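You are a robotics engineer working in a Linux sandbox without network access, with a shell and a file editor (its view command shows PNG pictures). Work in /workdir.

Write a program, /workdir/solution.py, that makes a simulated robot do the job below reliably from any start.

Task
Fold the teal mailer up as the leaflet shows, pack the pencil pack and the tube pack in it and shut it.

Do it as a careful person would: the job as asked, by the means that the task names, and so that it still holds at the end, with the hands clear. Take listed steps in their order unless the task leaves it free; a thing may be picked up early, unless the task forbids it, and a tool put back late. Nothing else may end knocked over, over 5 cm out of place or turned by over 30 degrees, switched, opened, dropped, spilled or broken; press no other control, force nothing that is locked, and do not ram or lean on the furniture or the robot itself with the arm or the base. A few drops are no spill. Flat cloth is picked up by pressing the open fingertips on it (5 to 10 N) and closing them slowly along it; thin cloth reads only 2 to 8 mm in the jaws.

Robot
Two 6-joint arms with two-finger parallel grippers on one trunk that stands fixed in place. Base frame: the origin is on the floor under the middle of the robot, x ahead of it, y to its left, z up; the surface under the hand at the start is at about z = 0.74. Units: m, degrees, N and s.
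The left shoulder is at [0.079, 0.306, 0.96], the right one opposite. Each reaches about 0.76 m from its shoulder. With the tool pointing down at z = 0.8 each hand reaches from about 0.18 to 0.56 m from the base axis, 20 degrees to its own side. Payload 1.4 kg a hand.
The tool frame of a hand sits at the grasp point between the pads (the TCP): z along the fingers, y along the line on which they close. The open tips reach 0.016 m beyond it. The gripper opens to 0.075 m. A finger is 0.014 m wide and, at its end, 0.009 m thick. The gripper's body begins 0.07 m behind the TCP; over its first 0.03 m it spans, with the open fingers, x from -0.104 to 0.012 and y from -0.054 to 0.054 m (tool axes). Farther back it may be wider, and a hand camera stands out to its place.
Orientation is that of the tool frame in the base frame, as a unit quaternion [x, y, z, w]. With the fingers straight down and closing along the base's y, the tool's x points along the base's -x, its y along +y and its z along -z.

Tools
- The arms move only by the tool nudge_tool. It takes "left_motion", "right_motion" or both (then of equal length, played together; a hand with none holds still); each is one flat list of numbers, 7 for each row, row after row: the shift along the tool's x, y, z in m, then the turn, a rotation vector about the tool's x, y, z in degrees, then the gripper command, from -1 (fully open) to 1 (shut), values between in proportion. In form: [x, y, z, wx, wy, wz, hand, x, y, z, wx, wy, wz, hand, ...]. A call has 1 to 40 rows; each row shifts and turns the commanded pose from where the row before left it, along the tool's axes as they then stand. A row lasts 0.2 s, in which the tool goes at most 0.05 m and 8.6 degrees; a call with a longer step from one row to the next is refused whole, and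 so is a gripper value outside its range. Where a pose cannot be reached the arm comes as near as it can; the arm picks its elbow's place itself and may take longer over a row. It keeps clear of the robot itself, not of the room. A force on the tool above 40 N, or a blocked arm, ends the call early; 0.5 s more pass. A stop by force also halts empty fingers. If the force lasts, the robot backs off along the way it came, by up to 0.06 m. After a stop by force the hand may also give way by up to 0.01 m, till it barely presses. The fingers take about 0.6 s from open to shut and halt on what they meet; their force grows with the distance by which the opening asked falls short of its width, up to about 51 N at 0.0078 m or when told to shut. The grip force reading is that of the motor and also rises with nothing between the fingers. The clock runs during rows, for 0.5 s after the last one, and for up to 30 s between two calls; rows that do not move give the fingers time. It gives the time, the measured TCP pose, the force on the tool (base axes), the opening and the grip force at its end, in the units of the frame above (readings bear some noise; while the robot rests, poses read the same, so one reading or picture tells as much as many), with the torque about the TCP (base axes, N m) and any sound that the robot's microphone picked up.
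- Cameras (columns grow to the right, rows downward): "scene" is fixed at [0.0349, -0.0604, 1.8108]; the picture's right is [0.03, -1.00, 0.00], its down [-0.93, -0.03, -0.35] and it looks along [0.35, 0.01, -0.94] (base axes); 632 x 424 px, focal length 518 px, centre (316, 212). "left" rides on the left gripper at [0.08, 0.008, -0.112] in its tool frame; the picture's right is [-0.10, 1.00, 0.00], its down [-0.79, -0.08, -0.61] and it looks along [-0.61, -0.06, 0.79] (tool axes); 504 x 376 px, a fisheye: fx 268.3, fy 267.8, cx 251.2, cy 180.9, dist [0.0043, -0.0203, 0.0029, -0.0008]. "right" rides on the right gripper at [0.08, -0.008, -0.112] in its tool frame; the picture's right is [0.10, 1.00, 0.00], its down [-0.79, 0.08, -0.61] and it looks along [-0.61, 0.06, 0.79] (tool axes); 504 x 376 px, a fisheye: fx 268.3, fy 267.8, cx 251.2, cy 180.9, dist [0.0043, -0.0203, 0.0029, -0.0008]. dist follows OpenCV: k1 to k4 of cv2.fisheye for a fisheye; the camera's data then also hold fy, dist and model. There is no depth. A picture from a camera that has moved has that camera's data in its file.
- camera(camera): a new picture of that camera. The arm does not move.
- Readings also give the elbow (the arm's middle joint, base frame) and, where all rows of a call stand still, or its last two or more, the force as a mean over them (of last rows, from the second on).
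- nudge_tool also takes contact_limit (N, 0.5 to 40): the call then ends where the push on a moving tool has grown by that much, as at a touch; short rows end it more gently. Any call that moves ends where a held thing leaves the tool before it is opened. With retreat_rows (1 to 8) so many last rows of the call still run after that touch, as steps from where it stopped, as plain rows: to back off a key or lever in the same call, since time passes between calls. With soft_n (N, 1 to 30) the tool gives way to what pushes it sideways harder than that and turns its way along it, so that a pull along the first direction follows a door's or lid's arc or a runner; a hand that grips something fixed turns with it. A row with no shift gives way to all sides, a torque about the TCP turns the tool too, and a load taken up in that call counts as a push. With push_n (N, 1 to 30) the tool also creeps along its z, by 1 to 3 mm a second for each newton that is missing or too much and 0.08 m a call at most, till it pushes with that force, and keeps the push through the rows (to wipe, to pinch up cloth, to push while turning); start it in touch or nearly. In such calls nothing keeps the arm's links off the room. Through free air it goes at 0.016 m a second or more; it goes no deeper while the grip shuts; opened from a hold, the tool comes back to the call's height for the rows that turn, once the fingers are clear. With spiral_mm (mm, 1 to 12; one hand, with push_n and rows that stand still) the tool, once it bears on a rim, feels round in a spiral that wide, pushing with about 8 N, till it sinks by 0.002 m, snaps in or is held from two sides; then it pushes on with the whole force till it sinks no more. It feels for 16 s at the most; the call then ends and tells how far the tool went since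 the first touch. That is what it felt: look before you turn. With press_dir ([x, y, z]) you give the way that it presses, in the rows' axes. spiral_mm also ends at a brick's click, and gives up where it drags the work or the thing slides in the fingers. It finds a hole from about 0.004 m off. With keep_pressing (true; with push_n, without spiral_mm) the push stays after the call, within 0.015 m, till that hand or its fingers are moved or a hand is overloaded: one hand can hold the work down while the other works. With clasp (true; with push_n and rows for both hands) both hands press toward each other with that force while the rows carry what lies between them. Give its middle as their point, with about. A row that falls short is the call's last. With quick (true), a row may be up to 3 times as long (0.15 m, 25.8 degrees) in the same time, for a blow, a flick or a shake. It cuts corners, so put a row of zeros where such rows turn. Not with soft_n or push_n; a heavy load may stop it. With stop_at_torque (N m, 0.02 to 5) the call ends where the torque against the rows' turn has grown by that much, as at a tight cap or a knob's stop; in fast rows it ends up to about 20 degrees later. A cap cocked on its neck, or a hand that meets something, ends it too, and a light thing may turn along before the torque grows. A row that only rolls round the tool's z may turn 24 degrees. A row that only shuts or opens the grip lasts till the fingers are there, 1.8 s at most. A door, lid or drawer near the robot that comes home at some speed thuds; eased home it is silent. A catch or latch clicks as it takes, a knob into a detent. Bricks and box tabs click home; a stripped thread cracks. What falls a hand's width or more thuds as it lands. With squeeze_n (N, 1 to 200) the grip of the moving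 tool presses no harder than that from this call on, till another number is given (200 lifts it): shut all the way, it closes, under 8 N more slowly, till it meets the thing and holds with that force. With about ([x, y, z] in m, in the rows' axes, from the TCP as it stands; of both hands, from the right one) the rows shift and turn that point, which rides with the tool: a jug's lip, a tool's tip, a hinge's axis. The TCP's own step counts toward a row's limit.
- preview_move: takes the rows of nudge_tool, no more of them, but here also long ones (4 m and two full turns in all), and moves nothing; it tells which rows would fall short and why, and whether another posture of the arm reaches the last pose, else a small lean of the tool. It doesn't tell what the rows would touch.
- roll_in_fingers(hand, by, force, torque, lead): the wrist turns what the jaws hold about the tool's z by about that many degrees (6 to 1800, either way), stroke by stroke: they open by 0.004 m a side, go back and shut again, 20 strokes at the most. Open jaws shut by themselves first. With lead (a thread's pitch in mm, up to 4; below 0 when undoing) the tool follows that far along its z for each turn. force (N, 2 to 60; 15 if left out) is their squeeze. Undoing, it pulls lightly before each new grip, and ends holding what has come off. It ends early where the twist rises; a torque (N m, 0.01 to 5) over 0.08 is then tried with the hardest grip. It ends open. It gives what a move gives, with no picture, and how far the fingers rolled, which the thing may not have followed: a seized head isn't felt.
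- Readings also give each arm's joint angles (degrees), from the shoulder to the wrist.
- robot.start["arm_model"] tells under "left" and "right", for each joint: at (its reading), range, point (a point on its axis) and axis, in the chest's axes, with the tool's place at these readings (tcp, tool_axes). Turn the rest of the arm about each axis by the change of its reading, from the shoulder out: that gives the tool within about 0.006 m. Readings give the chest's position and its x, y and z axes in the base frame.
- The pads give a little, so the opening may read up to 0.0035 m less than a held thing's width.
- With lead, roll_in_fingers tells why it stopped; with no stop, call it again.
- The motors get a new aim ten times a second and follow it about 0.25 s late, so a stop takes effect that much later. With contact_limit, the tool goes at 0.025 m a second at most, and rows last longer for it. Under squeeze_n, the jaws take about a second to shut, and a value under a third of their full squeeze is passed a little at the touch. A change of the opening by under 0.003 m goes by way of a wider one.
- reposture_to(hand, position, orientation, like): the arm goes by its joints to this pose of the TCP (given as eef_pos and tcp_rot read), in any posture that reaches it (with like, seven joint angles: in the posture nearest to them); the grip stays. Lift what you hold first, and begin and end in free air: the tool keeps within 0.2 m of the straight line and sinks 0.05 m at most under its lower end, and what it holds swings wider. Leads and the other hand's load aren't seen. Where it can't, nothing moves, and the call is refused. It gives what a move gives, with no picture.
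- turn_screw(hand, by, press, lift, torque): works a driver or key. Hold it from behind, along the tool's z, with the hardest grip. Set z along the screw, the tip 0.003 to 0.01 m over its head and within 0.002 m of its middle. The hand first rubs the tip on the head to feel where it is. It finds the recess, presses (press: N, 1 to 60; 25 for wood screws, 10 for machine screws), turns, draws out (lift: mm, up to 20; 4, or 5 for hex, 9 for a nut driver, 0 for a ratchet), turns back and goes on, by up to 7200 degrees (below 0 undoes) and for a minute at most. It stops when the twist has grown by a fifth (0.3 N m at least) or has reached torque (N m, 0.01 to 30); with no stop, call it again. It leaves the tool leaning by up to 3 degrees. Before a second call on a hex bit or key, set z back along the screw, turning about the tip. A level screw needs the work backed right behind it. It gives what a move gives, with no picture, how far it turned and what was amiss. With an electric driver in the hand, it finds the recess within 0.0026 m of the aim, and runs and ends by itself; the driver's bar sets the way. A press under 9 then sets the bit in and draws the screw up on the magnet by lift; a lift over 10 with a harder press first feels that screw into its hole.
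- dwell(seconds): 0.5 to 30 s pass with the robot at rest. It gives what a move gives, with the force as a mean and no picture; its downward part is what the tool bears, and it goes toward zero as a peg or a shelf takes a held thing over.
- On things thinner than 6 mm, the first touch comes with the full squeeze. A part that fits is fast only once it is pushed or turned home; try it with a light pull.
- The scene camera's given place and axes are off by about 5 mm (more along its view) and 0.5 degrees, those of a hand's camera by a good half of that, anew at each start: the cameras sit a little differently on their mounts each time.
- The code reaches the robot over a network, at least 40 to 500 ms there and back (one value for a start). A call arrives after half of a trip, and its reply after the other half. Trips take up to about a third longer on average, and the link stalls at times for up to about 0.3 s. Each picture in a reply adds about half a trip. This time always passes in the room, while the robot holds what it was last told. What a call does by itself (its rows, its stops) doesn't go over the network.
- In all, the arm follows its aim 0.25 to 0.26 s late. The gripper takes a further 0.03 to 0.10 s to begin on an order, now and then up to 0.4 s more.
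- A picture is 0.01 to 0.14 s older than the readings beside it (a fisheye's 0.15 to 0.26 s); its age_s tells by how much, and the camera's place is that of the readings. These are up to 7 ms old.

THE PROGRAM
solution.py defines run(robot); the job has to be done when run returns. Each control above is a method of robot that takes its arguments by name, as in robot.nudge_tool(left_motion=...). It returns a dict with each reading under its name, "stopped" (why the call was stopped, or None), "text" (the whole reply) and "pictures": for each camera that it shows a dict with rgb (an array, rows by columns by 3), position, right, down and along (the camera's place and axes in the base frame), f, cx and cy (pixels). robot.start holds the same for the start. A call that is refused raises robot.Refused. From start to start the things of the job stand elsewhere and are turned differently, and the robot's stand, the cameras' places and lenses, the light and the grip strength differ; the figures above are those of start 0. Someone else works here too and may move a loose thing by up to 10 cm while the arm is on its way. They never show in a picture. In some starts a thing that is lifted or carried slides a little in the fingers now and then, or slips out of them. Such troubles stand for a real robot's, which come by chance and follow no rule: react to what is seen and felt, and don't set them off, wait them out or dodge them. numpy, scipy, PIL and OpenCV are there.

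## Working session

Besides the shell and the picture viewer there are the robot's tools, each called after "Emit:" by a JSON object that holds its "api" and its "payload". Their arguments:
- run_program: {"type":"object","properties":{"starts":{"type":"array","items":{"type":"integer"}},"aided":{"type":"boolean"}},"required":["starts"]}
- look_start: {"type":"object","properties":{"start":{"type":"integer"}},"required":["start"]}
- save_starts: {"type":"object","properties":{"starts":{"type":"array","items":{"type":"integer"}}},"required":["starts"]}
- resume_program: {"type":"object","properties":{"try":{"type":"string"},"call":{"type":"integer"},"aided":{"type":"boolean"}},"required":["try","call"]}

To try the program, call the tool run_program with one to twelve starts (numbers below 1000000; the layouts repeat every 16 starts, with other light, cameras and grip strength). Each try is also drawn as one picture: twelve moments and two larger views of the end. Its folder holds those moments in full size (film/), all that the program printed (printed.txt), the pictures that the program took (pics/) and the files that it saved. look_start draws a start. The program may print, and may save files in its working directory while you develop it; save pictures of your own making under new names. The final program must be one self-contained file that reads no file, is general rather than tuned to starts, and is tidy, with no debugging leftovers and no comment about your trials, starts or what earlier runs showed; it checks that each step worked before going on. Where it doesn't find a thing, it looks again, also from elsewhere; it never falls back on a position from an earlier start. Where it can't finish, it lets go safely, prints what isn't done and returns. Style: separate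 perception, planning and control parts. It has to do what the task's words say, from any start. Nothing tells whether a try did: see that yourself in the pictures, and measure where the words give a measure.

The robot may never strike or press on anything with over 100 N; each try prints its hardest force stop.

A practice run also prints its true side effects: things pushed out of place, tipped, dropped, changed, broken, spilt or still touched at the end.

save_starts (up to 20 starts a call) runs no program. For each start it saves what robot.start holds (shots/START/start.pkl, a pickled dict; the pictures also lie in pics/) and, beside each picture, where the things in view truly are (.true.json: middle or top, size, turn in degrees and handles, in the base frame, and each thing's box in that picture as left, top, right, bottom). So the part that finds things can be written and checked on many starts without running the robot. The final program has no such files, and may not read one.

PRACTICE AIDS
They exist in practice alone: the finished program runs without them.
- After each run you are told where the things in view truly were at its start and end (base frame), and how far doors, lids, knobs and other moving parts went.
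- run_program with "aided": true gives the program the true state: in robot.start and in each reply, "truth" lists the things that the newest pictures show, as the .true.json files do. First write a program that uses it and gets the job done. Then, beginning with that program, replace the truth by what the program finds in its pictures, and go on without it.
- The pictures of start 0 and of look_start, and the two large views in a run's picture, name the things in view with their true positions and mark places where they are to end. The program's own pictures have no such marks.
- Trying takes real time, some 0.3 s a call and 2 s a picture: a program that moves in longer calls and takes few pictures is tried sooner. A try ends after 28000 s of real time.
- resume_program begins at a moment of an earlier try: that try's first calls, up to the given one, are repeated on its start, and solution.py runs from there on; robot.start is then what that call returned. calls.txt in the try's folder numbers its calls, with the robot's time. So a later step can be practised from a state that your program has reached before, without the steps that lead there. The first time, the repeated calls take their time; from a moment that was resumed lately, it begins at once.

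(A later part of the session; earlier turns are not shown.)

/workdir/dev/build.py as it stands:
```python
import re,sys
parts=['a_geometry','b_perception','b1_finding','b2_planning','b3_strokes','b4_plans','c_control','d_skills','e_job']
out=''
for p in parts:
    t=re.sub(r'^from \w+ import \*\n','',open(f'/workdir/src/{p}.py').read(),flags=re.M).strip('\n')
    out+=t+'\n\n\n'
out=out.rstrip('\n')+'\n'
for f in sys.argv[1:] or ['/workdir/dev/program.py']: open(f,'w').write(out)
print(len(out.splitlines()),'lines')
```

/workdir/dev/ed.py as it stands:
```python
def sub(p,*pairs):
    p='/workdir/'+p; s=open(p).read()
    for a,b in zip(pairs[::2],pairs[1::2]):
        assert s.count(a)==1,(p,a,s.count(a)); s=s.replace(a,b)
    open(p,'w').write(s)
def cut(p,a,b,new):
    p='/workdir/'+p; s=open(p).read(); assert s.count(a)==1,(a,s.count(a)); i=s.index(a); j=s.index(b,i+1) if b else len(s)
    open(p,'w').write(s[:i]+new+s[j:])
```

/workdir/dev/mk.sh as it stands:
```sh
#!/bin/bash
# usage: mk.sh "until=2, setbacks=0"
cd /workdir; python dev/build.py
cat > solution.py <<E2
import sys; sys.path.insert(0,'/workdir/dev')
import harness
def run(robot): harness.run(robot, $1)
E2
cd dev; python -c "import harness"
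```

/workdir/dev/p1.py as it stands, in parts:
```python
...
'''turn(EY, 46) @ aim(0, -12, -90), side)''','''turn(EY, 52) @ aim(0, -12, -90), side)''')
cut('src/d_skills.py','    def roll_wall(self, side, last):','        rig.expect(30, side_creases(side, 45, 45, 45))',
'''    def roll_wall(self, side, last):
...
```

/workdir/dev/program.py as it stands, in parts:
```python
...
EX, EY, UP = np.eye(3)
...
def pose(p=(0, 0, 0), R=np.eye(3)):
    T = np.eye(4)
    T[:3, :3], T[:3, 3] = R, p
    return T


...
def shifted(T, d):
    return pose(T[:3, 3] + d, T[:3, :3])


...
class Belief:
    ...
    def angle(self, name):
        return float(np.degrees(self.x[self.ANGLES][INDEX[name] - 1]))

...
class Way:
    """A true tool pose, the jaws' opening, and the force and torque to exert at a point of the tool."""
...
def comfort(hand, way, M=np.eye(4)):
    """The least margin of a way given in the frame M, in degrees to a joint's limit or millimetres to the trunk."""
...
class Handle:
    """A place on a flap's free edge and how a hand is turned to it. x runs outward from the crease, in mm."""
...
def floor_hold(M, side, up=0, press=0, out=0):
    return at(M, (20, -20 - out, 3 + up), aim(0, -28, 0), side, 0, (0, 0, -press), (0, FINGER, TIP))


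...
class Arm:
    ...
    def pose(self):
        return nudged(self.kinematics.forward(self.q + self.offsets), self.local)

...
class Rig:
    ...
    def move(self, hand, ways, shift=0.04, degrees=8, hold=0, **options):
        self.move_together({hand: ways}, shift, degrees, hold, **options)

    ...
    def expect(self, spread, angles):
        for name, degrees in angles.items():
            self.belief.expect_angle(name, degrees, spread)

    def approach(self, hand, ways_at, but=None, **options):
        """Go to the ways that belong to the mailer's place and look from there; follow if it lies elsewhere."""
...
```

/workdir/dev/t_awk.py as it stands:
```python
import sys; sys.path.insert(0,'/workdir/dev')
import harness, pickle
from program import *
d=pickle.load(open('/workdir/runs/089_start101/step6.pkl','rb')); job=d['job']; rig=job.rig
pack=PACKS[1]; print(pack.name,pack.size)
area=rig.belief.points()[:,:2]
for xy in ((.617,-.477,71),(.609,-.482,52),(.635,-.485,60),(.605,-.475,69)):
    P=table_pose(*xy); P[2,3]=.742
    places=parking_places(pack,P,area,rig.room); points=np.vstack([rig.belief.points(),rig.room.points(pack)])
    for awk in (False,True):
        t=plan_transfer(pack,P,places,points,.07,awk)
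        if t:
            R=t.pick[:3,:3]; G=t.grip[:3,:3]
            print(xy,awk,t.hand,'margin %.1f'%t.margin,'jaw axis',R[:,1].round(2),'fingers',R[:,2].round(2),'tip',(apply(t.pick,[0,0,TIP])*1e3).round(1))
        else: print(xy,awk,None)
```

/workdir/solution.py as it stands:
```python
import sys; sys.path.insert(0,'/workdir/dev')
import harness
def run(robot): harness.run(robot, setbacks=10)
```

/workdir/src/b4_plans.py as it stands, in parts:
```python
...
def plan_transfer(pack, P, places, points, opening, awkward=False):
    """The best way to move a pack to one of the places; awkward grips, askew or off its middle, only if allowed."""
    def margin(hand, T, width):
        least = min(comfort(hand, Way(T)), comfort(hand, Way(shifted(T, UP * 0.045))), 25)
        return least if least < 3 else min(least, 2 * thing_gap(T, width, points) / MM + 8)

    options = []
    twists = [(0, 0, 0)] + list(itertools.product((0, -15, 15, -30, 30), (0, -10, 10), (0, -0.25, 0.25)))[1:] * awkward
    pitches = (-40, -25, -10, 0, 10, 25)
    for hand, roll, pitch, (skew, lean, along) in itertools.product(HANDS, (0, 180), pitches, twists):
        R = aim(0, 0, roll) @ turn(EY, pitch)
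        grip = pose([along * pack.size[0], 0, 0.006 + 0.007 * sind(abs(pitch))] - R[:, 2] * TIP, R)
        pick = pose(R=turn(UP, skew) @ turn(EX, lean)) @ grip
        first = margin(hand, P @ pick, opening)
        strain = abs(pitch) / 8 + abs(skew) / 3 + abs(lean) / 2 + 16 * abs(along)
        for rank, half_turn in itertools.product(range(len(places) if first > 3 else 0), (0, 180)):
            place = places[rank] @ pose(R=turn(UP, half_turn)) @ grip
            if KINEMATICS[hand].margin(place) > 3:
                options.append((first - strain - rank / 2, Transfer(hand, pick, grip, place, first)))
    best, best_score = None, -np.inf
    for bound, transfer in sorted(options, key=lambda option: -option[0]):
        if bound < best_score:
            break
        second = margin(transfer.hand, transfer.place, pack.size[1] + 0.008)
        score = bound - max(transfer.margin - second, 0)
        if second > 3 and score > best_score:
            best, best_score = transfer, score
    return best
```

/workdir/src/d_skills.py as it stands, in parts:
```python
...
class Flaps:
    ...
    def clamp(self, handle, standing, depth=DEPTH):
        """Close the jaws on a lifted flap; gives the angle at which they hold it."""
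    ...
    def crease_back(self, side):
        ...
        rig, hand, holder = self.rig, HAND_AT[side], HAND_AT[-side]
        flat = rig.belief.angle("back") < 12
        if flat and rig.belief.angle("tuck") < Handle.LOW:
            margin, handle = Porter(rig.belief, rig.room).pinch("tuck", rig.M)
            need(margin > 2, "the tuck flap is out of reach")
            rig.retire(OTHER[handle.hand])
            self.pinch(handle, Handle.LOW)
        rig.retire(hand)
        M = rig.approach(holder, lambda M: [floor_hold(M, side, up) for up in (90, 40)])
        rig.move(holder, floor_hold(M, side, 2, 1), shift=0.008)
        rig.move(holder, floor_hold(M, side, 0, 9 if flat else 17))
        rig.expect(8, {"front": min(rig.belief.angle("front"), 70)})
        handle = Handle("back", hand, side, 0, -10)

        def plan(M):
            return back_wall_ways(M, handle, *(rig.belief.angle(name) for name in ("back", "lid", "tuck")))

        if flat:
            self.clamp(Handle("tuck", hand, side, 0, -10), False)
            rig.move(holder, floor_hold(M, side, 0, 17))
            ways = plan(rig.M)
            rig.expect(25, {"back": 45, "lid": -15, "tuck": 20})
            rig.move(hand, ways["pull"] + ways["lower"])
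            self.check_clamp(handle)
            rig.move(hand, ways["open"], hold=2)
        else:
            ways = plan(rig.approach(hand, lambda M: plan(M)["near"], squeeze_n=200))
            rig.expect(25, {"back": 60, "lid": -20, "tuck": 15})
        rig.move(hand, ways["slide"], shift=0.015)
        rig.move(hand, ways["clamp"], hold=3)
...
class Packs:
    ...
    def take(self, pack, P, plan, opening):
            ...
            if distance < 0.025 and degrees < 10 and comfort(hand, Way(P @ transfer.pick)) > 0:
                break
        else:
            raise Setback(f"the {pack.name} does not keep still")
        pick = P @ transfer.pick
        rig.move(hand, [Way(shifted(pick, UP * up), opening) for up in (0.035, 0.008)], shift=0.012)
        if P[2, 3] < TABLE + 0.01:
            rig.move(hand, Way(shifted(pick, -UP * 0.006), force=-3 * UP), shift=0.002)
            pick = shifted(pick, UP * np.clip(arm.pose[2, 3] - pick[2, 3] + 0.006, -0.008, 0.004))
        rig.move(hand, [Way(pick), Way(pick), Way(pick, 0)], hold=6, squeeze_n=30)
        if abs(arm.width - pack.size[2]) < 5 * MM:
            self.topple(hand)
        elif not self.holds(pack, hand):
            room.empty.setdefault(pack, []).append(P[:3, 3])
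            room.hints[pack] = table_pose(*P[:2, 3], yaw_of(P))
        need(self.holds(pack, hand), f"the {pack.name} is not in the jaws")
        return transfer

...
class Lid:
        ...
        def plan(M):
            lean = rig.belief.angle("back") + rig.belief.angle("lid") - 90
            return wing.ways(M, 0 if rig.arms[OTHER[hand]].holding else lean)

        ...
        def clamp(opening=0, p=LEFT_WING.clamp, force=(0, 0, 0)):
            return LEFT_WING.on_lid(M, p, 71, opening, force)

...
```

```bash
cd /workdir && python - <<'E'
import sys; sys.path.insert(0,'dev')
from ed import *
D='src/d_skills.py'; B='src/b4_plans.py'
sub(D,'''            pick = shifted(pick, UP * np.clip(arm.pose[2, 3] - pick[2, 3] + 0.006, -0.008, 0.004))
''','''            clearance = 0.006 - 0.04 * abs(pick[2, 1])
            pick = shifted(pick, UP * np.clip(arm.pose[2, 3] - pick[2, 3] + clearance, -0.008, 0.004))
''')
sub(B,'''comfort(hand, Way(shifted(T, UP * 0.045))), 25)
        return least if''','''comfort(hand, Way(shifted(T, UP * 0.045))), 14 if awkward else 25)
        return least if''')
sub(B,'abs(skew) / 3 + abs(lean) / 2 + 16','abs(skew) / 3 + 0.8 * abs(lean) + 16')
sub(D,'''        M = rig.approach(holder, lambda M: [floor_hold(M, side, up) for up in (90, 40)])
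        rig.move(holder, floor_hold(M, side, 2, 1), shift=0.008)
        rig.move(holder, floor_hold(M, side, 0, 9 if flat else 17))
        rig.expect(8, {"front": min(rig.belief.angle("front"), 70)})
''','''        rig.approach(holder, lambda M: [floor_hold(M, side, up) for up in (90, 40)])
        if flat:
            self.clamp(Handle("tuck", hand, side, 0, -10), False)
        M = rig.M
        rig.move(holder, floor_hold(M, side, 2, 1), shift=0.008)
        rig.move(holder, floor_hold(M, side, 0, 17))
        rig.expect(8, {"front": min(rig.belief.angle("front"), 70)})
''')
sub(D,'''            self.clamp(Handle("tuck", hand, side, 0, -10), False)
            rig.move(holder, floor_hold(M, side, 0, 17))
            ways = plan(rig.M)
''','''            ways = plan(M)
''')
E
python dev/build.py && python dev/t_awk.py && python dev/lint.py; grep -n "def crease_back" -A32 src/d_skills.py
```

```text
2733 lines
tube pack [0.072 0.038 0.017]
(0.617, -0.477, 71) False None
(0.617, -0.477, 71) True right margin 14.0 jaw axis [ 0.25  0.95 -0.17] fingers [ 0.59 -0.29 -0.75] tip [ 0.5  1.8 10.3]
(0.609, -0.482, 52) False None
(0.609, -0.482, 52) True right margin 14.0 jaw axis [ 0.   -0.98  0.17] fingers [ 0.17 -0.17 -0.97] tip [0.  1.3 7.1]
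(0.635, -0.485, 60) False None
(0.635, -0.485, 60) True right margin 14.0 jaw axis [ 0.25  0.95 -0.17] fingers [ 0.59 -0.29 -0.75] tip [ 0.5  1.8 10.3]
(0.605, -0.475, 69) False None
(0.605, -0.475, 69) True right margin 14.0 jaw axis [-0.25 -0.95  0.17] fingers [ 0.12 -0.21 -0.97] tip [0.3 1.2 7.1]
unused local move_together numbers 1749
unused local move_together numbers 1752
{120: 0, 125: 0, 130: 0, 135: 0, 140: 0}
139:    def crease_back(self, side):
140-        """With the floor held down, pull the back wall up by the tuck and push it far over by the lid."""
141-        rig, hand, holder = self.rig, HAND_AT[side], HAND_AT[-side]
142-        flat = rig.belief.angle("back") < 12
143-        if flat and rig.belief.angle("tuck") < Handle.LOW:
144-            margin, handle = Porter(rig.belief, rig.room).pinch("tuck", rig.M)
145-            need(margin > 2, "the tuck flap is out of reach")
146-            rig.retire(OTHER[handle.hand])
147-            self.pinch(handle, Handle.LOW)
148-        rig.retire(hand)
149-        rig.approach(holder, lambda M: [floor_hold(M, side, up) for up in (90, 40)])
150-        if flat:
151-            self.clamp(Handle("tuck", hand, side, 0, -10), False)
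152-        M = rig.M
153-        rig.move(holder, floor_hold(M, side, 2, 1), shift=0.008)
154-        rig.move(holder, floor_hold(M, side, 0, 17))
155-        rig.expect(8, {"front": min(rig.belief.angle("front"), 70)})
156-        handle = Handle("back", hand, side, 0, -10)
157-
158-        def plan(M):
159-            return back_wall_ways(M, handle, *(rig.belief.angle(name) for name in ("back", "lid", "tuck")))
160-
161-        if flat:
162-            ways = plan(M)
163-            rig.expect(25, {"back": 45, "lid": -15, "tuck": 20})
164-            rig.move(hand, ways["pull"] + ways["lower"])
165-            self.check_clamp(handle)
166-            rig.move(hand, ways["open"], hold=2)
167-        else:
168-            ways = plan(rig.approach(hand, lambda M: plan(M)["near"], squeeze_n=200))
169-            rig.expect(25, {"back": 60, "lid": -20, "tuck": 15})
170-        rig.move(hand, ways["slide"], shift=0.015)
171-        rig.move(hand, ways["clamp"], hold=3)
```

```bash
cd /workdir && bash dev/mk.sh "setbacks=9" && python dev/t_smoke.py 085_start49 2>&1 | tail -3
```

```text
2733 lines
    def hooked(*a,**k): return fn(orig,*a,**k)
                               ~~^^^^^^^^^^^^^
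TypeError: _() takes 4 positional arguments but 5 were given
```

Emit:
{"api": "run_program", "payload": {"starts": [117,133,149,111,112,113,114,115,116,118,119,120], "aided": true}}

```text
start 117: the program ran to its end; ended at 889 s after 314 calls; force stops 0; side effects: none; picture: runs/090_start117/film.png
truly, at the start (base frame, m): teal mailer middle [0.521, -0.236, 0.742], turned 157.0 degrees; pencil pack middle [0.375, 0.171, 0.748], turned 87.0 degrees; teal mailer inside top [0.519, -0.239, 0.743], turned 157.0 degrees; tube pack middle [0.605, -0.475, 0.748], turned 69.0 degrees; teal mailer right inner wall middle [0.354, -0.164, 0.742], turned to 0.0 degrees (shut 90.0, open 0.0); teal mailer right wall top middle [0.383, -0.177, 0.742], turned to 0.0 degrees (shut 90.0, open 0.0); teal mailer right front ear middle [0.453, -0.121, 0.742], turned to -0.0 degrees (shut 90.0, open 0.0); teal mailer right outer wall middle [0.413, -0.19, 0.742], turned to -0.0 degrees (shut 90.0, open 0.0); teal mailer right back ear middle [0.391, -0.266, 0.742], turned to -0.0 degrees (shut 90.0, open 0.0); teal mailer tuck flap middle [0.428, -0.451, 0.742], turned to 0.0 degrees (shut 90.0, open 0.0); teal mailer right lid wing middle [0.368, -0.344, 0.742], turned to -0.0 degrees (shut 90.0, open 0.0); teal mailer front wall middle [0.552, -0.162, 0.742], turned to 0.0 degrees (shut 90.0, open 0.0); teal mailer lid middle [0.458, -0.382, 0.742], turned to -0.1 degrees (shut 90.0, open 0.0); teal mailer back wall middle [0.489, -0.31, 0.742], turned to -0.0 degrees (shut 90.0, open 0.0)
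truly, at the end (base frame, m): teal mailer middle [0.393, 0.031, 0.741], turned -88.0 degrees; pencil pack middle [0.391, 0.025, 0.751], turned 91.0 degrees; teal mailer inside top [0.397, 0.031, 0.743], turned -88.0 degrees; tube pack middle [0.394, 0.023, 0.768], turned -87.0 degrees; teal mailer left wall top middle [0.391, 0.116, 0.8], turned to 87.0 degrees (shut 90.0, open 0.0); teal mailer left outer wall middle [0.391, 0.119, 0.771], turned to 89.5 degrees (shut 90.0, open 0.0); teal mailer left inner wall middle [0.391, 0.112, 0.772], turned to 92.3 degrees (shut 90.0, open 0.0); teal mailer left lid wing middle [0.392, 0.103, 0.777], turned to 103.3 degrees (shut 90.0, open 0.0); teal mailer right wall top middle [0.396, -0.054, 0.8], turned to 80.8 degrees (shut 90.0, open 0.0); teal mailer right outer wall middle [0.396, -0.058, 0.771], turned to 89.6 degrees (shut 90.0, open 0.0); teal mailer lid middle [0.393, 0.031, 0.797], turned to 91.0 degrees (shut 90.0, open 0.0); teal mailer right inner wall middle [0.396, -0.051, 0.772], turned to 98.3 degrees (shut 90.0, open 0.0); teal mailer front wall middle [0.341, 0.029, 0.77], turned to 89.1 degrees (shut 90.0, open 0.0); teal mailer tuck flap middle [0.344, 0.029, 0.77], turned to 88.6 degrees (shut 90.0, open 0.0); teal mailer back wall middle [0.444, 0.032, 0.771], turned to 91.3 degrees (shut 90.0, open 0.0)
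truly, parts that move: teal mailer right inner wall turns from 90 (shut) to 0 (open) degrees: 0 at the start, -0.1 to 108 on the way, 98.3 at the end; teal mailer right wall top turns from 90 (shut) to 0 (open) degrees: 0 at the start, -0.1 to 99.2 on the way, 80.8 at the end; teal mailer right front ear turns from 90 (shut) to 0 (open) degrees: -0 at the start, -9.8 to 172 on the way, 89.4 at the end; teal mailer right outer wall turns from 90 (shut) to 0 (open) degrees: -0 at the start, -1.1 to 90.4 on the way, 89.6 at the end; teal mailer right back ear turns from 90 (shut) to 0 (open) degrees: -0 at the start, -78.8 to 171.4 on the way, 89.5 at the end; teal mailer tuck flap turns from 90 (shut) to 0 (open) degrees: 0 at the start, -0.3 to 120.5 on the way, 88.6 at the end; teal mailer right lid wing turns from 90 (shut) to 0 (open) degrees: -0 at the start, -0 to 172 on the way, 96.9 at the end; teal mailer front wall turns from 90 (shut) to 0 (open) degrees: 0 at the start, 0 to 142.5 on the way, 89.1 at the end
call 207 seat:8<double_up [364 -2 -89] back=87 be+=90 be-=89* front=89 fe+=90 fe-=89 in+=108 in-=92 lid=-43 out+=90 out-=90* top+=72 top-=87 tuck=12* pen[415 352 748 -180 0] tub[605 -475 748 69 0]
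Setback while trying to fold the second side wall: stopped in row 4 (right hand): the held thing left the tool; the commanded pose is now the measured one
END 0@0 1@4 2@72 3@120 4@172 5@221 6@235 7@259 n 314 t889 wall1603 [393 31 -88] back=91* be+=90* be-=90 front=89 fe+=89 fe-=89 in+=98 in-=92 lid=91 out+=90 out-=90 top+=81 top-=87 tuck=89* wing+=97* wing-=103 pen[6 -2 11 -1 0]in tub[8 1 28 1 0]in

start 133: the program ran to its end; ended at 772 s after 291 calls; force stops 0; side effects: none; picture: runs/090_start133/film.png
truly, at the start (base frame, m): teal mailer middle [0.521, -0.236, 0.742], turned 157.0 degrees; pencil pack middle [0.375, 0.171, 0.748], turned 87.0 degrees; teal mailer inside top [0.519, -0.239, 0.743], turned 157.0 degrees; tube pack middle [0.605, -0.475, 0.748], turned 69.0 degrees; teal mailer right inner wall middle [0.354, -0.164, 0.742], turned to 0.0 degrees (shut 90.0, open 0.0); teal mailer right wall top middle [0.383, -0.177, 0.742], turned to 0.0 degrees (shut 90.0, open 0.0); teal mailer right front ear middle [0.453, -0.121, 0.742], turned to -0.0 degrees (shut 90.0, open 0.0); teal mailer right outer wall middle [0.413, -0.19, 0.742], turned to -0.0 degrees (shut 90.0, open 0.0); teal mailer right back ear middle [0.391, -0.266, 0.742], turned to -0.0 degrees (shut 90.0, open 0.0); teal mailer tuck flap middle [0.428, -0.451, 0.742], turned to 0.0 degrees (shut 90.0, open 0.0); teal mailer right lid wing middle [0.368, -0.344, 0.742], turned to -0.0 degrees (shut 90.0, open 0.0); teal mailer front wall middle [0.552, -0.162, 0.742], turned to 0.0 degrees (shut 90.0, open 0.0); teal mailer lid middle [0.458, -0.382, 0.742], turned to -0.1 degrees (shut 90.0, open 0.0); teal mailer back wall middle [0.489, -0.31,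 0.742], turned to -0.0 degrees (shut 90.0, open 0.0)
truly, at the end (base frame, m): teal mailer middle [0.389, 0.031, 0.741], turned -88.0 degrees; pencil pack middle [0.387, 0.026, 0.751], turned 92.0 degrees; teal mailer inside top [0.393, 0.031, 0.743], turned -88.0 degrees; tube pack middle [0.389, 0.028, 0.768], turned -88.0 degrees; teal mailer left wall top middle [0.386, 0.116, 0.799], turned to 93.4 degrees (shut 90.0, open 0.0); teal mailer left outer wall middle [0.386, 0.119, 0.771], turned to 89.5 degrees (shut 90.0, open 0.0); teal mailer left inner wall middle [0.386, 0.112, 0.771], turned to 85.9 degrees (shut 90.0, open 0.0); teal mailer left lid wing middle [0.387, 0.103, 0.777], turned to 103.3 degrees (shut 90.0, open 0.0); teal mailer right wall top middle [0.393, -0.054, 0.799], turned to 93.3 degrees (shut 90.0, open 0.0); teal mailer right outer wall middle [0.393, -0.058, 0.771], turned to 89.5 degrees (shut 90.0, open 0.0); teal mailer lid middle [0.39, 0.031, 0.797], turned to 91.0 degrees (shut 90.0, open 0.0); teal mailer right inner wall middle [0.393, -0.051, 0.771], turned to 86.0 degrees (shut 90.0, open 0.0); teal mailer front wall middle [0.338, 0.029, 0.77], turned to 89.1 degrees (shut 90.0, open 0.0); teal mailer tuck flap middle [0.341, 0.029, 0.77], turned to 88.5 degrees (shut 90.0, open 0.0); teal mailer back wall middle [0.44, 0.033, 0.771], turned to 91.3 degrees (shut 90.0, open 0.0)
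truly, parts that move: teal mailer right inner wall turns from 90 (shut) to 0 (open) degrees: 0 at the start, -0.1 to 110.5 on the way, 86 at the end; teal mailer right wall top turns from 90 (shut) to 0 (open) degrees: 0 at the start, -0.2 to 98.9 on the way, 93.3 at the end; teal mailer right front ear turns from 90 (shut) to 0 (open) degrees: -0 at the start, -10.3 to 171.8 on the way, 89.4 at the end; teal mailer right outer wall turns from 90 (shut) to 0 (open) degrees: -0 at the start, -1.9 to 90.5 on the way, 89.5 at the end; teal mailer right back ear turns from 90 (shut) to 0 (open) degrees: -0 at the start, -78.8 to 170.9 on the way, 89.5 at the end; teal mailer tuck flap turns from 90 (shut) to 0 (open) degrees: 0 at the start, -0.4 to 122.1 on the way, 88.5 at the end; teal mailer right lid wing turns from 90 (shut) to 0 (open) degrees: -0 at the start, -0 to 172 on the way, 96.5 at the end; teal mailer front wall turns from 90 (shut) to 0 (open) degrees: 0 at the start, 0 to 142.6 on the way, 89.1 at the end
END 0@0 1@4 2@70 3@107 4@159 5@198 6@212 7@236 n 291 t772 wall1468 [389 31 -88] back=91* be+=90* be-=90 front=89* fe+=89 fe-=89 in+=86 in-=86 lid=91 out+=90 out-=90 top+=93 top-=93 tuck=88* wing+=96 wing-=103 pen[5 -2 11 -0 0]in tub[3 -0 28 -0 0]in

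start 149: the program ran to its end; ended at 786 s after 304 calls; force stops 0; side effects: none; picture: runs/090_start149/film.png
truly, at the start (base frame, m): teal mailer middle [0.521, -0.236, 0.742], turned 157.0 degrees; pencil pack middle [0.375, 0.171, 0.748], turned 87.0 degrees; teal mailer inside top [0.519, -0.239, 0.743], turned 157.0 degrees; tube pack middle [0.605, -0.475, 0.748], turned 69.0 degrees; teal mailer right inner wall middle [0.354, -0.164, 0.742], turned to 0.0 degrees (shut 90.0, open 0.0); teal mailer right wall top middle [0.383, -0.177, 0.742], turned to 0.0 degrees (shut 90.0, open 0.0); teal mailer right front ear middle [0.453, -0.121, 0.742], turned to -0.0 degrees (shut 90.0, open 0.0); teal mailer right outer wall middle [0.413, -0.19, 0.742], turned to -0.0 degrees (shut 90.0, open 0.0); teal mailer tuck flap middle [0.428, -0.451, 0.742], turned to 0.0 degrees (shut 90.0, open 0.0); teal mailer right back ear middle [0.391, -0.266, 0.742], turned to -0.0 degrees (shut 90.0, open 0.0); teal mailer right lid wing middle [0.368, -0.344, 0.742], turned to -0.0 degrees (shut 90.0, open 0.0); teal mailer front wall middle [0.552, -0.162, 0.742], turned to 0.0 degrees (shut 90.0, open 0.0); teal mailer lid middle [0.458, -0.382, 0.742], turned to -0.1 degrees (shut 90.0, open 0.0); teal mailer left lid wing middle [0.548, -0.421, 0.742], turned to -0.0 degrees (shut 90.0, open 0.0); teal mailer back wall middle [0.489, -0.31, 0.742], turned to -0.0 degrees (shut 90.0, open 0.0)
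truly, at the end (base frame, m): teal mailer middle [0.391, 0.042, 0.741], turned -85.0 degrees; pencil pack middle [0.39, 0.039, 0.751], turned 95.0 degrees; teal mailer inside top [0.395, 0.042, 0.743], turned -85.0 degrees; tube pack middle [0.389, 0.034, 0.768], turned -85.0 degrees; teal mailer left wall top middle [0.384, 0.127, 0.8], turned to 87.0 degrees (shut 90.0, open 0.0); teal mailer left outer wall middle [0.383, 0.13, 0.771], turned to 89.5 degrees (shut 90.0, open 0.0); teal mailer left inner wall middle [0.384, 0.123, 0.772], turned to 92.2 degrees (shut 90.0, open 0.0); teal mailer left lid wing middle [0.386, 0.114, 0.777], turned to 103.3 degrees (shut 90.0, open 0.0); teal mailer right wall top middle [0.399, -0.043, 0.8], turned to 89.8 degrees (shut 90.0, open 0.0); teal mailer lid middle [0.392, 0.042, 0.797], turned to 91.2 degrees (shut 90.0, open 0.0); teal mailer front wall middle [0.34, 0.037, 0.77], turned to 89.1 degrees (shut 90.0, open 0.0); teal mailer tuck flap middle [0.343, 0.037, 0.77], turned to 88.3 degrees (shut 90.0, open 0.0); teal mailer right outer wall middle [0.399, -0.046, 0.771], turned to 89.5 degrees (shut 90.0, open 0.0); teal mailer right inner wall middle [0.399, -0.039, 0.771], turned to 89.5 degrees (shut 90.0, open 0.0); teal mailer back wall middle [0.442, 0.047, 0.771], turned to 91.3 degrees (shut 90.0, open 0.0)
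truly, parts that move: teal mailer right inner wall turns from 90 (shut) to 0 (open) degrees: 0 at the start, 0 to 111 on the way, 89.5 at the end; teal mailer right wall top turns from 90 (shut) to 0 (open) degrees: 0 at the start, 0 to 99.3 on the way, 89.8 at the end; teal mailer right front ear turns from 90 (shut) to 0 (open) degrees: -0 at the start, -10.6 to 171.9 on the way, 89.4 at the end; teal mailer right outer wall turns from 90 (shut) to 0 (open) degrees: -0 at the start, -1.9 to 90.5 on the way, 89.5 at the end; teal mailer tuck flap turns from 90 (shut) to 0 (open) degrees: 0 at the start, -0.3 to 119.4 on the way, 88.3 at the end; teal mailer right back ear turns from 90 (shut) to 0 (open) degrees: -0 at the start, -78.8 to 169.9 on the way, 89.5 at the end; teal mailer right lid wing turns from 90 (shut) to 0 (open) degrees: -0 at the start, -0 to 172 on the way, 96 at the end; teal mailer front wall turns from 90 (shut) to 0 (open) degrees: 0 at the start, 0 to 143.2 on the way, 89.1 at the end
END 0@0 1@4 2@70 3@118 4@172 5@211 6@225 7@249 n 304 t786 wall1530 [391 42 -85] back=91* be+=90* be-=90 front=89 fe+=89 fe-=89 in+=90* in-=92 lid=91 out+=90 out-=90 top+=90 top-=87 tuck=88 wing+=96* wing-=103 pen[3 -1 11 -0 0]in tub[8 -3 28 -0 0]in

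start 111: the program ran to its end; ended at 834 s after 318 calls; force stops 0; side effects: none; picture: runs/090_start111/film.png
truly, at the start (base frame, m): teal mailer middle [0.437, -0.029, 0.741], turned 108.0 degrees; pencil pack middle [0.243, 0.261, 0.748], turned 123.0 degrees; teal mailer inside top [0.433, -0.03, 0.743], turned 108.0 degrees; tube pack middle [0.362, -0.258, 0.748], turned 140.0 degrees; teal mailer right inner wall middle [0.381, 0.144, 0.741], turned to -0.0 degrees (shut 90.0, open 0.0); teal mailer right wall top middle [0.39, 0.114, 0.741], turned to -0.0 degrees (shut 90.0, open 0.0); teal mailer right back ear middle [0.328, 0.049, 0.741], turned to 0.0 degrees (shut 90.0, open 0.0); teal mailer right outer wall middle [0.4, 0.083, 0.741], turned to -0.0 degrees (shut 90.0, open 0.0); teal mailer right lid wing middle [0.255, 0.015, 0.741], turned to 0.0 degrees (shut 90.0, open 0.0); teal mailer right front ear middle [0.479, 0.098, 0.741], turned to -0.0 degrees (shut 90.0, open 0.0); teal mailer back wall middle [0.36, -0.054, 0.741], turned to -0.0 degrees (shut 90.0, open 0.0); teal mailer lid middle [0.285, -0.078, 0.741], turned to -0.0 degrees (shut 90.0, open 0.0); teal mailer front wall middle [0.513, -0.004, 0.741], turned to 0.0 degrees (shut 90.0, open 0.0); teal mailer tuck flap middle [0.214, -0.101, 0.741], turned to -0.0 degrees (shut 90.0, open 0.0); teal mailer left lid wing middle [0.315, -0.171, 0.741], turned to 0.0 degrees (shut 90.0, open 0.0); teal mailer left back ear middle [0.395, -0.155, 0.741], turned to 0.0 degrees (shut 90.0, open 0.0)
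truly, at the end (base frame, m): teal mailer middle [0.395, 0.048, 0.741], turned -77.0 degrees; pencil pack middle [0.395, 0.05, 0.751], turned 103.0 degrees; teal mailer inside top [0.399, 0.049, 0.743], turned -77.0 degrees; tube pack middle [0.399, 0.042, 0.768], turned -77.0 degrees; teal mailer left wall top middle [0.376, 0.131, 0.799], turned to 93.7 degrees (shut 90.0, open 0.0); teal mailer left outer wall middle [0.375, 0.134, 0.771], turned to 89.5 degrees (shut 90.0, open 0.0); teal mailer left inner wall middle [0.377, 0.128, 0.771], turned to 85.6 degrees (shut 90.0, open 0.0); teal mailer left lid wing middle [0.379, 0.119, 0.778], turned to 103.3 degrees (shut 90.0, open 0.0); teal mailer lid middle [0.396, 0.048, 0.798], turned to 90.0 degrees (shut 90.0, open 0.0); teal mailer right wall top middle [0.415, -0.035, 0.8], turned to 82.2 degrees (shut 90.0, open 0.0); teal mailer tuck flap middle [0.348, 0.037, 0.772], turned to 89.6 degrees (shut 90.0, open 0.0); teal mailer front wall middle [0.345, 0.036, 0.77], turned to 89.1 degrees (shut 90.0, open 0.0); teal mailer back wall middle [0.445, 0.06, 0.771], turned to 91.3 degrees (shut 90.0, open 0.0); teal mailer right outer wall middle [0.416, -0.038, 0.771], turned to 89.6 degrees (shut 90.0, open 0.0); teal mailer right inner wall middle [0.414, -0.031, 0.772], turned to 97.1 degrees (shut 90.0, open 0.0)
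truly, parts that move: teal mailer right inner wall turns from 90 (shut) to 0 (open) degrees: -0 at the start, -0.1 to 110.8 on the way, 97.1 at the end; teal mailer right wall top turns from 90 (shut) to 0 (open) degrees: -0 at the start, -0.2 to 97.9 on the way, 82.2 at the end; teal mailer right back ear turns from 90 (shut) to 0 (open) degrees: 0 at the start, -78.4 to 172 on the way, 89.5 at the end; teal mailer right outer wall turns from 90 (shut) to 0 (open) degrees: -0 at the start, -0 to 90.5 on the way, 89.6 at the end; teal mailer right lid wing turns from 90 (shut) to 0 (open) degrees: 0 at the start, 0 to 172 on the way, 96.6 at the end; teal mailer right front ear turns from 90 (shut) to 0 (open) degrees: -0 at the start, -12 to 168.6 on the way, 89.4 at the end; teal mailer back wall turns from 90 (shut) to 0 (open) degrees: -0 at the start, -0.2 to 163.1 on the way, 91.3 at the end; teal mailer lid turns from 90 (shut) to 0 (open) degrees: -0 at the start, -78 to 90 on the way, 90 at the end
END 0@0 1@4 2@103 3@140 4@196 5@235 6@249 7@263 n 318 t834 wall1658 [395 48 -77] back=91 be+=90* be-=90 front=89 fe+=89 fe-=89 in+=97* in-=86 lid=90 out+=90* out-=90 top+=82 top-=94 tuck=90 wing+=97* wing-=103 pen[-2 0 11 -0 0]in tub[7 3 28 -0 0]in

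start 112: the program ran to its end; ended at 909 s after 349 calls; force stops 0; side effects: none; picture: runs/090_start112/film.png
truly, at the start (base frame, m): teal mailer middle [0.343, -0.154, 0.741], turned -101.0 degrees; pencil pack middle [0.491, 0.234, 0.748], turned 89.0 degrees; teal mailer inside top [0.347, -0.155, 0.743], turned -101.0 degrees; tube pack middle [0.56, -0.453, 0.748], turned -72.0 degrees; teal mailer right inner wall middle [0.307, -0.332, 0.741], turned to -0.0 degrees (shut 90.0, open 0.0); teal mailer right wall top middle [0.313, -0.301, 0.741], turned to -0.0 degrees (shut 90.0, open 0.0); teal mailer right outer wall middle [0.32, -0.269, 0.741], turned to -0.0 degrees (shut 90.0, open 0.0); teal mailer right front ear middle [0.244, -0.244, 0.741], turned to -0.0 degrees (shut 90.0, open 0.0); teal mailer right back ear middle [0.399, -0.275, 0.741], turned to 0.0 degrees (shut 90.0, open 0.0); teal mailer left inner wall middle [0.379, 0.024, 0.741], turned to -0.0 degrees (shut 90.0, open 0.0); teal mailer right lid wing middle [0.48, -0.282, 0.741], turned to 0.0 degrees (shut 90.0, open 0.0)
truly, at the end (base frame, m): teal mailer middle [0.395, 0.048, 0.741], turned -80.0 degrees; pencil pack middle [0.395, 0.045, 0.751], turned 100.0 degrees; teal mailer inside top [0.399, 0.048, 0.743], turned -80.0 degrees; tube pack middle [0.397, 0.032, 0.768], turned 99.0 degrees; teal mailer left wall top middle [0.381, 0.132, 0.799], turned to 93.4 degrees (shut 90.0, open 0.0); teal mailer left outer wall middle [0.38, 0.135, 0.771], turned to 89.5 degrees (shut 90.0, open 0.0); teal mailer left inner wall middle [0.381, 0.128, 0.771], turned to 85.9 degrees (shut 90.0, open 0.0); teal mailer left lid wing middle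 [0.383, 0.119, 0.778], turned to 103.3 degrees (shut 90.0, open 0.0); teal mailer lid middle [0.395, 0.048, 0.798], turned to 89.9 degrees (shut 90.0, open 0.0); teal mailer right wall top middle [0.41, -0.036, 0.8], turned to 84.4 degrees (shut 90.0, open 0.0); teal mailer tuck flap middle [0.347, 0.039, 0.772], turned to 89.8 degrees (shut 90.0, open 0.0); teal mailer front wall middle [0.344, 0.039, 0.77], turned to 89.1 degrees (shut 90.0, open 0.0); teal mailer right outer wall middle [0.41, -0.04, 0.771], turned to 89.5 degrees (shut 90.0, open 0.0); teal mailer right inner wall middle [0.409, -0.033, 0.772], turned to 94.8 degrees (shut 90.0, open 0.0); teal mailer back wall middle [0.445, 0.056, 0.771], turned to 91.3 degrees (shut 90.0, open 0.0)
truly, parts that move: teal mailer right inner wall turns from 90 (shut) to 0 (open) degrees: -0 at the start, -0 to 102 on the way, 94.8 at the end; teal mailer right wall top turns from 90 (shut) to 0 (open) degrees: -0 at the start, -0.1 to 98.9 on the way, 84.4 at the end; teal mailer right outer wall turns from 90 (shut) to 0 (open) degrees: -0 at the start, -0 to 90.5 on the way, 89.5 at the end; teal mailer right front ear turns from 90 (shut) to 0 (open) degrees: -0 at the start, -9.4 to 168.2 on the way, 89.4 at the end; teal mailer right back ear turns from 90 (shut) to 0 (open) degrees: 0 at the start, -78.8 to 172 on the way, 89.5 at the end; teal mailer left inner wall turns from 90 (shut) to 0 (open) degrees: -0 at the start, -0 to 107.6 on the way, 85.9 at the end; teal mailer right lid wing turns from 90 (shut) to 0 (open) degrees: 0 at the start, -0.2 to 172 on the way, 95.9 at the end; teal mailer front wall turns from 90 (shut) to 0 (open) degrees: 0 at the start, 0 to 142.2 on the way, 89.1 at the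 end
END 0@0 1@4 2@142 3@166 4@218 5@265 6@279 7@294 n 349 t909 wall1754 [395 48 -80] back=91* be+=90* be-=90 front=89 fe+=89 fe-=89 in+=95* in-=86 lid=90 out+=90 out-=90 top+=84 top-=93 tuck=90 wing+=96* wing-=103 pen[3 -1 11 -0 0]in tub[16 -1 28 -1 0]in

start 113: the program ran to its end; ended at 810 s after 293 calls; force stops 0; side effects: none; picture: runs/090_start113/film.png
truly, at the start (base frame, m): teal mailer middle [0.432, 0.087, 0.741], turned -90.0 degrees; pencil pack middle [0.622, 0.324, 0.748], turned 5.0 degrees; teal mailer inside top [0.436, 0.087, 0.743], turned -90.0 degrees; tube pack middle [0.609, -0.161, 0.748], turned 160.0 degrees; teal mailer left inner wall middle [0.431, 0.268, 0.741], turned to -0.0 degrees (shut 90.0, open 0.0); teal mailer left wall top middle [0.431, 0.237, 0.741], turned to -0.0 degrees (shut 90.0, open 0.0); teal mailer right inner wall middle [0.433, -0.094, 0.741], turned to -0.0 degrees (shut 90.0, open 0.0); teal mailer left front ear middle [0.352, 0.194, 0.741], turned to -0.0 degrees (shut 90.0, open 0.0); teal mailer left outer wall middle [0.431, 0.204, 0.741], turned to -0.0 degrees (shut 90.0, open 0.0)
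truly, at the end (base frame, m): teal mailer middle [0.396, 0.056, 0.741], turned -74.0 degrees; pencil pack middle [0.394, 0.062, 0.751], turned -75.0 degrees; teal mailer inside top [0.4, 0.057, 0.743], turned -74.0 degrees; tube pack middle [0.398, 0.051, 0.768], turned -74.0 degrees; teal mailer left wall top middle [0.373, 0.138, 0.799], turned to 94.6 degrees (shut 90.0, open 0.0); teal mailer left outer wall middle [0.372, 0.142, 0.771], turned to 89.5 degrees (shut 90.0, open 0.0); teal mailer left inner wall middle [0.374, 0.135, 0.771], turned to 84.7 degrees (shut 90.0, open 0.0); teal mailer left lid wing middle [0.377, 0.126, 0.779], turned to 103.3 degrees (shut 90.0, open 0.0); teal mailer lid middle [0.396, 0.056, 0.799], turned to 89.1 degrees (shut 90.0, open 0.0); teal mailer tuck flap middle [0.349, 0.043, 0.773], turned to 90.5 degrees (shut 90.0, open 0.0); teal mailer front wall middle [0.346, 0.042, 0.77], turned to 89.1 degrees (shut 90.0, open 0.0); teal mailer back wall middle [0.445, 0.07, 0.771], turned to 91.3 degrees (shut 90.0, open 0.0); teal mailer right wall top middle [0.419, -0.026, 0.799], turned to 90.9 degrees (shut 90.0, open 0.0); teal mailer right outer wall middle [0.42, -0.029, 0.771], turned to 89.5 degrees (shut 90.0, open 0.0); teal mailer right inner wall middle [0.418, -0.022, 0.771], turned to 88.4 degrees (shut 90.0, open 0.0)
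truly, parts that move: teal mailer left inner wall turns from 90 (shut) to 0 (open) degrees: -0 at the start, -0 to 109.1 on the way, 84.7 at the end; teal mailer left wall top turns from 90 (shut) to 0 (open) degrees: -0 at the start, -0 to 99.1 on the way, 94.6 at the end; teal mailer right inner wall turns from 90 (shut) to 0 (open) degrees: -0 at the start, -0 to 102.9 on the way, 88.4 at the end; teal mailer left front ear turns from 90 (shut) to 0 (open) degrees: -0 at the start, -9.3 to 172 on the way, 89.4 at the end; teal mailer left outer wall turns from 90 (shut) to 0 (open) degrees: -0 at the start, -0 to 90.5 on the way, 89.5 at the end; teal mailer front wall turns from 90 (shut) to 0 (open) degrees: 0 at the start, 0 to 142.1 on the way, 89.1 at the end; teal mailer left back ear turns from 90 (shut) to 0 (open) degrees: 0 at the start, -77.4 to 171 on the way, 89.5 at the end; teal mailer right wall top turns from 90 (shut) to 0 (open) degrees: -0 at the start, -0.1 to 99.2 on the way, 90.9 at the end
END 0@0 1@4 2@71 3@119 4@171 5@210 6@224 7@238 n 293 t810 wall1590 [396 56 -74] back=91 be+=90* be-=90 front=89 fe+=89 fe-=89 in+=88* in-=85 lid=89 out+=90* out-=90 top+=91 top-=95 tuck=90 wing+=96* wing-=103 pen[-6 -0 11 -1 0]in tub[5 1 28 -0 0]in

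start 114: the program ran to its end; ended at 851 s after 315 calls; force stops 1, the hardest at 40 N; side effects: none; picture: runs/090_start114/film.png
truly, at the start (base frame, m): teal mailer middle [0.414, -0.002, 0.741], turned 67.0 degrees; pencil pack middle [0.414, 0.299, 0.748], turned 69.0 degrees; teal mailer inside top [0.411, -0.001, 0.743], turned 67.0 degrees; tube pack middle [0.459, -0.219, 0.748], turned 69.0 degrees; teal mailer left inner wall middle [0.345, -0.17, 0.741], turned to -0.0 degrees (shut 90.0, open 0.0); teal mailer left wall top middle [0.357, -0.141, 0.741], turned to -0.0 degrees (shut 90.0, open 0.0); teal mailer left outer wall middle [0.369, -0.111, 0.741], turned to -0.0 degrees (shut 90.0, open 0.0); teal mailer left front ear middle [0.446, -0.132, 0.741], turned to -0.0 degrees (shut 90.0, open 0.0); teal mailer left back ear middle [0.3, -0.071, 0.741], turned to 0.0 degrees (shut 90.0, open 0.0); teal mailer left lid wing middle [0.229, -0.032, 0.741], turned to 0.0 degrees (shut 90.0, open 0.0); teal mailer front wall middle [0.489, -0.033, 0.741], turned to 0.0 degrees (shut 90.0, open 0.0); teal mailer back wall middle [0.34, 0.028, 0.741], turned to -0.0 degrees (shut 90.0, open 0.0); teal mailer lid middle [0.267, 0.059, 0.741], turned to -0.0 degrees (shut 90.0, open 0.0); teal mailer right front ear middle [0.529, 0.066, 0.741], turned to -0.0 degrees (shut 90.0, open 0.0); teal mailer right outer wall middle [0.459, 0.106, 0.741], turned to -0.0 degrees (shut 90.0, open 0.0); teal mailer right back ear middle [0.383, 0.127, 0.741], turned to 0.0 degrees (shut 90.0, open 0.0)
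truly, at the end (base frame, m): teal mailer middle [0.393, 0.034, 0.741], turned -87.0 degrees; pencil pack middle [0.393, 0.03, 0.751], turned -87.0 degrees; teal mailer inside top [0.397, 0.034, 0.743], turned -87.0 degrees; tube pack middle [0.395, 0.023, 0.768], turned 93.0 degrees; teal mailer left wall top middle [0.389, 0.119, 0.8], turned to 84.0 degrees (shut 90.0, open 0.0); teal mailer left outer wall middle [0.389, 0.123, 0.771], turned to 89.5 degrees (shut 90.0, open 0.0); teal mailer left lid wing middle [0.39, 0.106, 0.778], turned to 103.3 degrees (shut 90.0, open 0.0); teal mailer right wall top middle [0.397, -0.051, 0.799], turned to 91.4 degrees (shut 90.0, open 0.0); teal mailer right outer wall middle [0.397, -0.054, 0.771], turned to 89.5 degrees (shut 90.0, open 0.0); teal mailer lid middle [0.393, 0.034, 0.799], turned to 89.5 degrees (shut 90.0, open 0.0); teal mailer right inner wall middle [0.397, -0.047, 0.771], turned to 87.9 degrees (shut 90.0, open 0.0); teal mailer tuck flap middle [0.344, 0.032, 0.772], turned to 90.1 degrees (shut 90.0, open 0.0); teal mailer front wall middle [0.341, 0.032, 0.77], turned to 89.1 degrees (shut 90.0, open 0.0); teal mailer back wall middle [0.444, 0.036, 0.771], turned to 91.3 degrees (shut 90.0, open 0.0)
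truly, parts that move: teal mailer left inner wall turns from 90 (shut) to 0 (open) degrees: -0 at the start, -0.1 to 107.2 on the way, 95.3 at the end; teal mailer left wall top turns from 90 (shut) to 0 (open) degrees: -0 at the start, -0.1 to 96.3 on the way, 84 at the end; teal mailer left outer wall turns from 90 (shut) to 0 (open) degrees: -0 at the start, -0 to 90.5 on the way, 89.5 at the end; teal mailer left front ear turns from 90 (shut) to 0 (open) degrees: -0 at the start, -10.7 to 168.7 on the way, 89.4 at the end; teal mailer left back ear turns from 90 (shut) to 0 (open) degrees: 0 at the start, -78.8 to 170.9 on the way, 89.5 at the end; teal mailer left lid wing turns from 90 (shut) to 0 (open) degrees: 0 at the start, 0 to 172 on the way, 103.3 at the end; teal mailer front wall turns from 90 (shut) to 0 (open) degrees: 0 at the start, 0 to 142.8 on the way, 89.1 at the end; teal mailer back wall turns from 90 (shut) to 0 (open) degrees: -0 at the start, -0.1 to 163.5 on the way, 91.3 at the end
END 0@0 1@4 2@81 3@130 4@184 5@233 6@246 7@260 n 315 t850 wall1569 [393 34 -87] back=91* be+=90* be-=90 front=89* fe+=89 fe-=89 in+=88 in-=95 lid=90 out+=90 out-=90 top+=91 top-=84 tuck=90* wing+=96 wing-=103 pen[4 -0 11 -0 0]in tub[11 1 28 -0 0]in

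start 115: the program ran to its end; ended at 948 s after 343 calls; force stops 0; side effects: none; picture: runs/090_start115/film.png
truly, at the start (base frame, m): teal mailer middle [0.352, -0.003, 0.741], turned -92.0 degrees; pencil pack middle [0.392, 0.351, 0.748], turned 69.0 degrees; teal mailer inside top [0.356, -0.003, 0.743], turned -92.0 degrees; tube pack middle [0.495, -0.21, 0.748], turned 126.0 degrees; teal mailer right inner wall middle [0.347, -0.184, 0.741], turned to -0.0 degrees (shut 90.0, open 0.0); teal mailer right wall top middle [0.348, -0.153, 0.741], turned to -0.0 degrees (shut 90.0, open 0.0); teal mailer left inner wall middle [0.357, 0.178, 0.741], turned to -0.0 degrees (shut 90.0, open 0.0); teal mailer right outer wall middle [0.349, -0.121, 0.741], turned to -0.0 degrees (shut 90.0, open 0.0); teal mailer left wall top middle [0.357, 0.147, 0.741], turned to -0.0 degrees (shut 90.0, open 0.0); teal mailer right front ear middle [0.27, -0.108, 0.741], turned to -0.0 degrees (shut 90.0, open 0.0)
truly, at the end (base frame, m): teal mailer middle [0.407, 0.024, 0.741], turned -91.0 degrees; pencil pack middle [0.404, 0.021, 0.751], turned -92.0 degrees; teal mailer inside top [0.411, 0.024, 0.743], turned -91.0 degrees; tube pack middle [0.406, 0.015, 0.768], turned -91.0 degrees; teal mailer left wall top middle [0.408, 0.109, 0.8], turned to 85.4 degrees (shut 90.0, open 0.0); teal mailer left outer wall middle [0.408, 0.113, 0.771], turned to 89.5 degrees (shut 90.0, open 0.0); teal mailer left inner wall middle [0.408, 0.106, 0.772], turned to 93.9 degrees (shut 90.0, open 0.0); teal mailer left lid wing middle [0.409, 0.096, 0.777], turned to 103.3 degrees (shut 90.0, open 0.0); teal mailer right wall top middle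 [0.406, -0.061, 0.799], turned to 92.7 degrees (shut 90.0, open 0.0); teal mailer right outer wall middle [0.406, -0.064, 0.771], turned to 89.5 degrees (shut 90.0, open 0.0); teal mailer right inner wall middle [0.406, -0.057, 0.771], turned to 86.6 degrees (shut 90.0, open 0.0); teal mailer lid middle [0.407, 0.024, 0.797], turned to 91.0 degrees (shut 90.0, open 0.0); teal mailer front wall middle [0.355, 0.025, 0.77], turned to 89.1 degrees (shut 90.0, open 0.0); teal mailer tuck flap middle [0.358, 0.025, 0.77], turned to 88.5 degrees (shut 90.0, open 0.0); teal mailer back wall middle [0.458, 0.024, 0.771], turned to 91.3 degrees (shut 90.0, open 0.0)
truly, parts that move: teal mailer right inner wall turns from 90 (shut) to 0 (open) degrees: -0 at the start, -0 to 106.6 on the way, 86.6 at the end; teal mailer right wall top turns from 90 (shut) to 0 (open) degrees: -0 at the start, -0 to 96.3 on the way, 92.7 at the end; teal mailer left inner wall turns from 90 (shut) to 0 (open) degrees: -0 at the start, -0 to 110.8 on the way, 93.9 at the end; teal mailer right outer wall turns from 90 (shut) to 0 (open) degrees: -0 at the start, -0 to 90.5 on the way, 89.5 at the end; teal mailer left wall top turns from 90 (shut) to 0 (open) degrees: -0 at the start, -0 to 98.2 on the way, 85.4 at the end; teal mailer right front ear turns from 90 (shut) to 0 (open) degrees: -0 at the start, -8.3 to 167.8 on the way, 89.4 at the end; teal mailer left front ear turns from 90 (shut) to 0 (open) degrees: -0 at the start, -7.1 to 172 on the way, 89.4 at the end; teal mailer left outer wall turns from 90 (shut) to 0 (open) degrees: -0 at the start, -0 to 90.5 on the way, 89.5 at the end
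call 235 stow:11<put_in [384 3 -90] back=87 be+=89* be-=89 front=88 fe+=89* fe-=89 in+=86 in-=94 lid=-42 out+=90* out-=90 top+=93 top-=85 tuck=12 pen[374 298 748 4 0] tub[494 -412 748 -135 0]
Setback while trying to put the pencil pack in: stopped in row 17 (left hand): the held thing left the tool; the commanded pose is now the measured one
call 251 lift:4<stow [384 3 -90] back=87 be+=89* be-=89 front=88 fe+=89* fe-=89 in+=86 in-=94 lid=-42 out+=90* out-=90 top+=93 top-=85 tuck=12 pen[380 300 748 4 0] tub[494 -412 748 -135 0]
Setback while trying to put the pencil pack in: stopped in row 3 (left hand): the held thing left the tool; the commanded pose is now the measured one
END 0@0 1@4 2@81 3@129 4@188 5@227 6@274 7@288 n 343 t948 wall1797 [407 24 -91] back=91* be+=90* be-=90 front=89* fe+=89 fe-=89 in+=87 in-=94 lid=91 out+=90 out-=90 top+=93 top-=85 tuck=88* wing+=96 wing-=103 pen[3 -3 11 -1 0]in tub[9 -1 28 -0 0]in

start 116: the program ran to its end; ended at 851 s after 312 calls; force stops 0; side effects: none; picture: runs/090_start116/film.png
truly, at the start (base frame, m): teal mailer middle [0.532, -0.037, 0.741], turned 60.0 degrees; pencil pack middle [0.551, 0.3, 0.748], turned 153.0 degrees; teal mailer inside top [0.528, -0.036, 0.743], turned 60.0 degrees; tube pack middle [0.566, -0.289, 0.748], turned 9.0 degrees; teal mailer tuck flap middle [0.328, 0.079, 0.741], turned to -0.0 degrees (shut 90.0, open 0.0); teal mailer lid middle [0.393, 0.042, 0.741], turned to -0.0 degrees (shut 90.0, open 0.0); teal mailer right lid wing middle [0.442, 0.127, 0.741], turned to 0.0 degrees (shut 90.0, open 0.0); teal mailer left lid wing middle [0.344, -0.043, 0.741], turned to 0.0 degrees (shut 90.0, open 0.0); teal mailer back wall middle [0.462, 0.003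, 0.741], turned to -0.0 degrees (shut 90.0, open 0.0); teal mailer right back ear middle [0.516, 0.095, 0.741], turned to 0.0 degrees (shut 90.0, open 0.0); teal mailer left back ear middle [0.41, -0.091, 0.741], turned to 0.0 degrees (shut 90.0, open 0.0); teal mailer right outer wall middle [0.59, 0.064, 0.741], turned to -0.0 degrees (shut 90.0, open 0.0); teal mailer left outer wall middle [0.473, -0.139, 0.741], turned to -0.0 degrees (shut 90.0, open 0.0); teal mailer right wall top middle [0.606, 0.093, 0.741], turned to -0.0 degrees (shut 90.0, open 0.0); teal mailer left wall top middle [0.457, -0.167, 0.741], turned to -0.0 degrees (shut 90.0, open 0.0); teal mailer right inner wall middle [0.622, 0.12, 0.741], turned to -0.0 degrees (shut 90.0, open 0.0)
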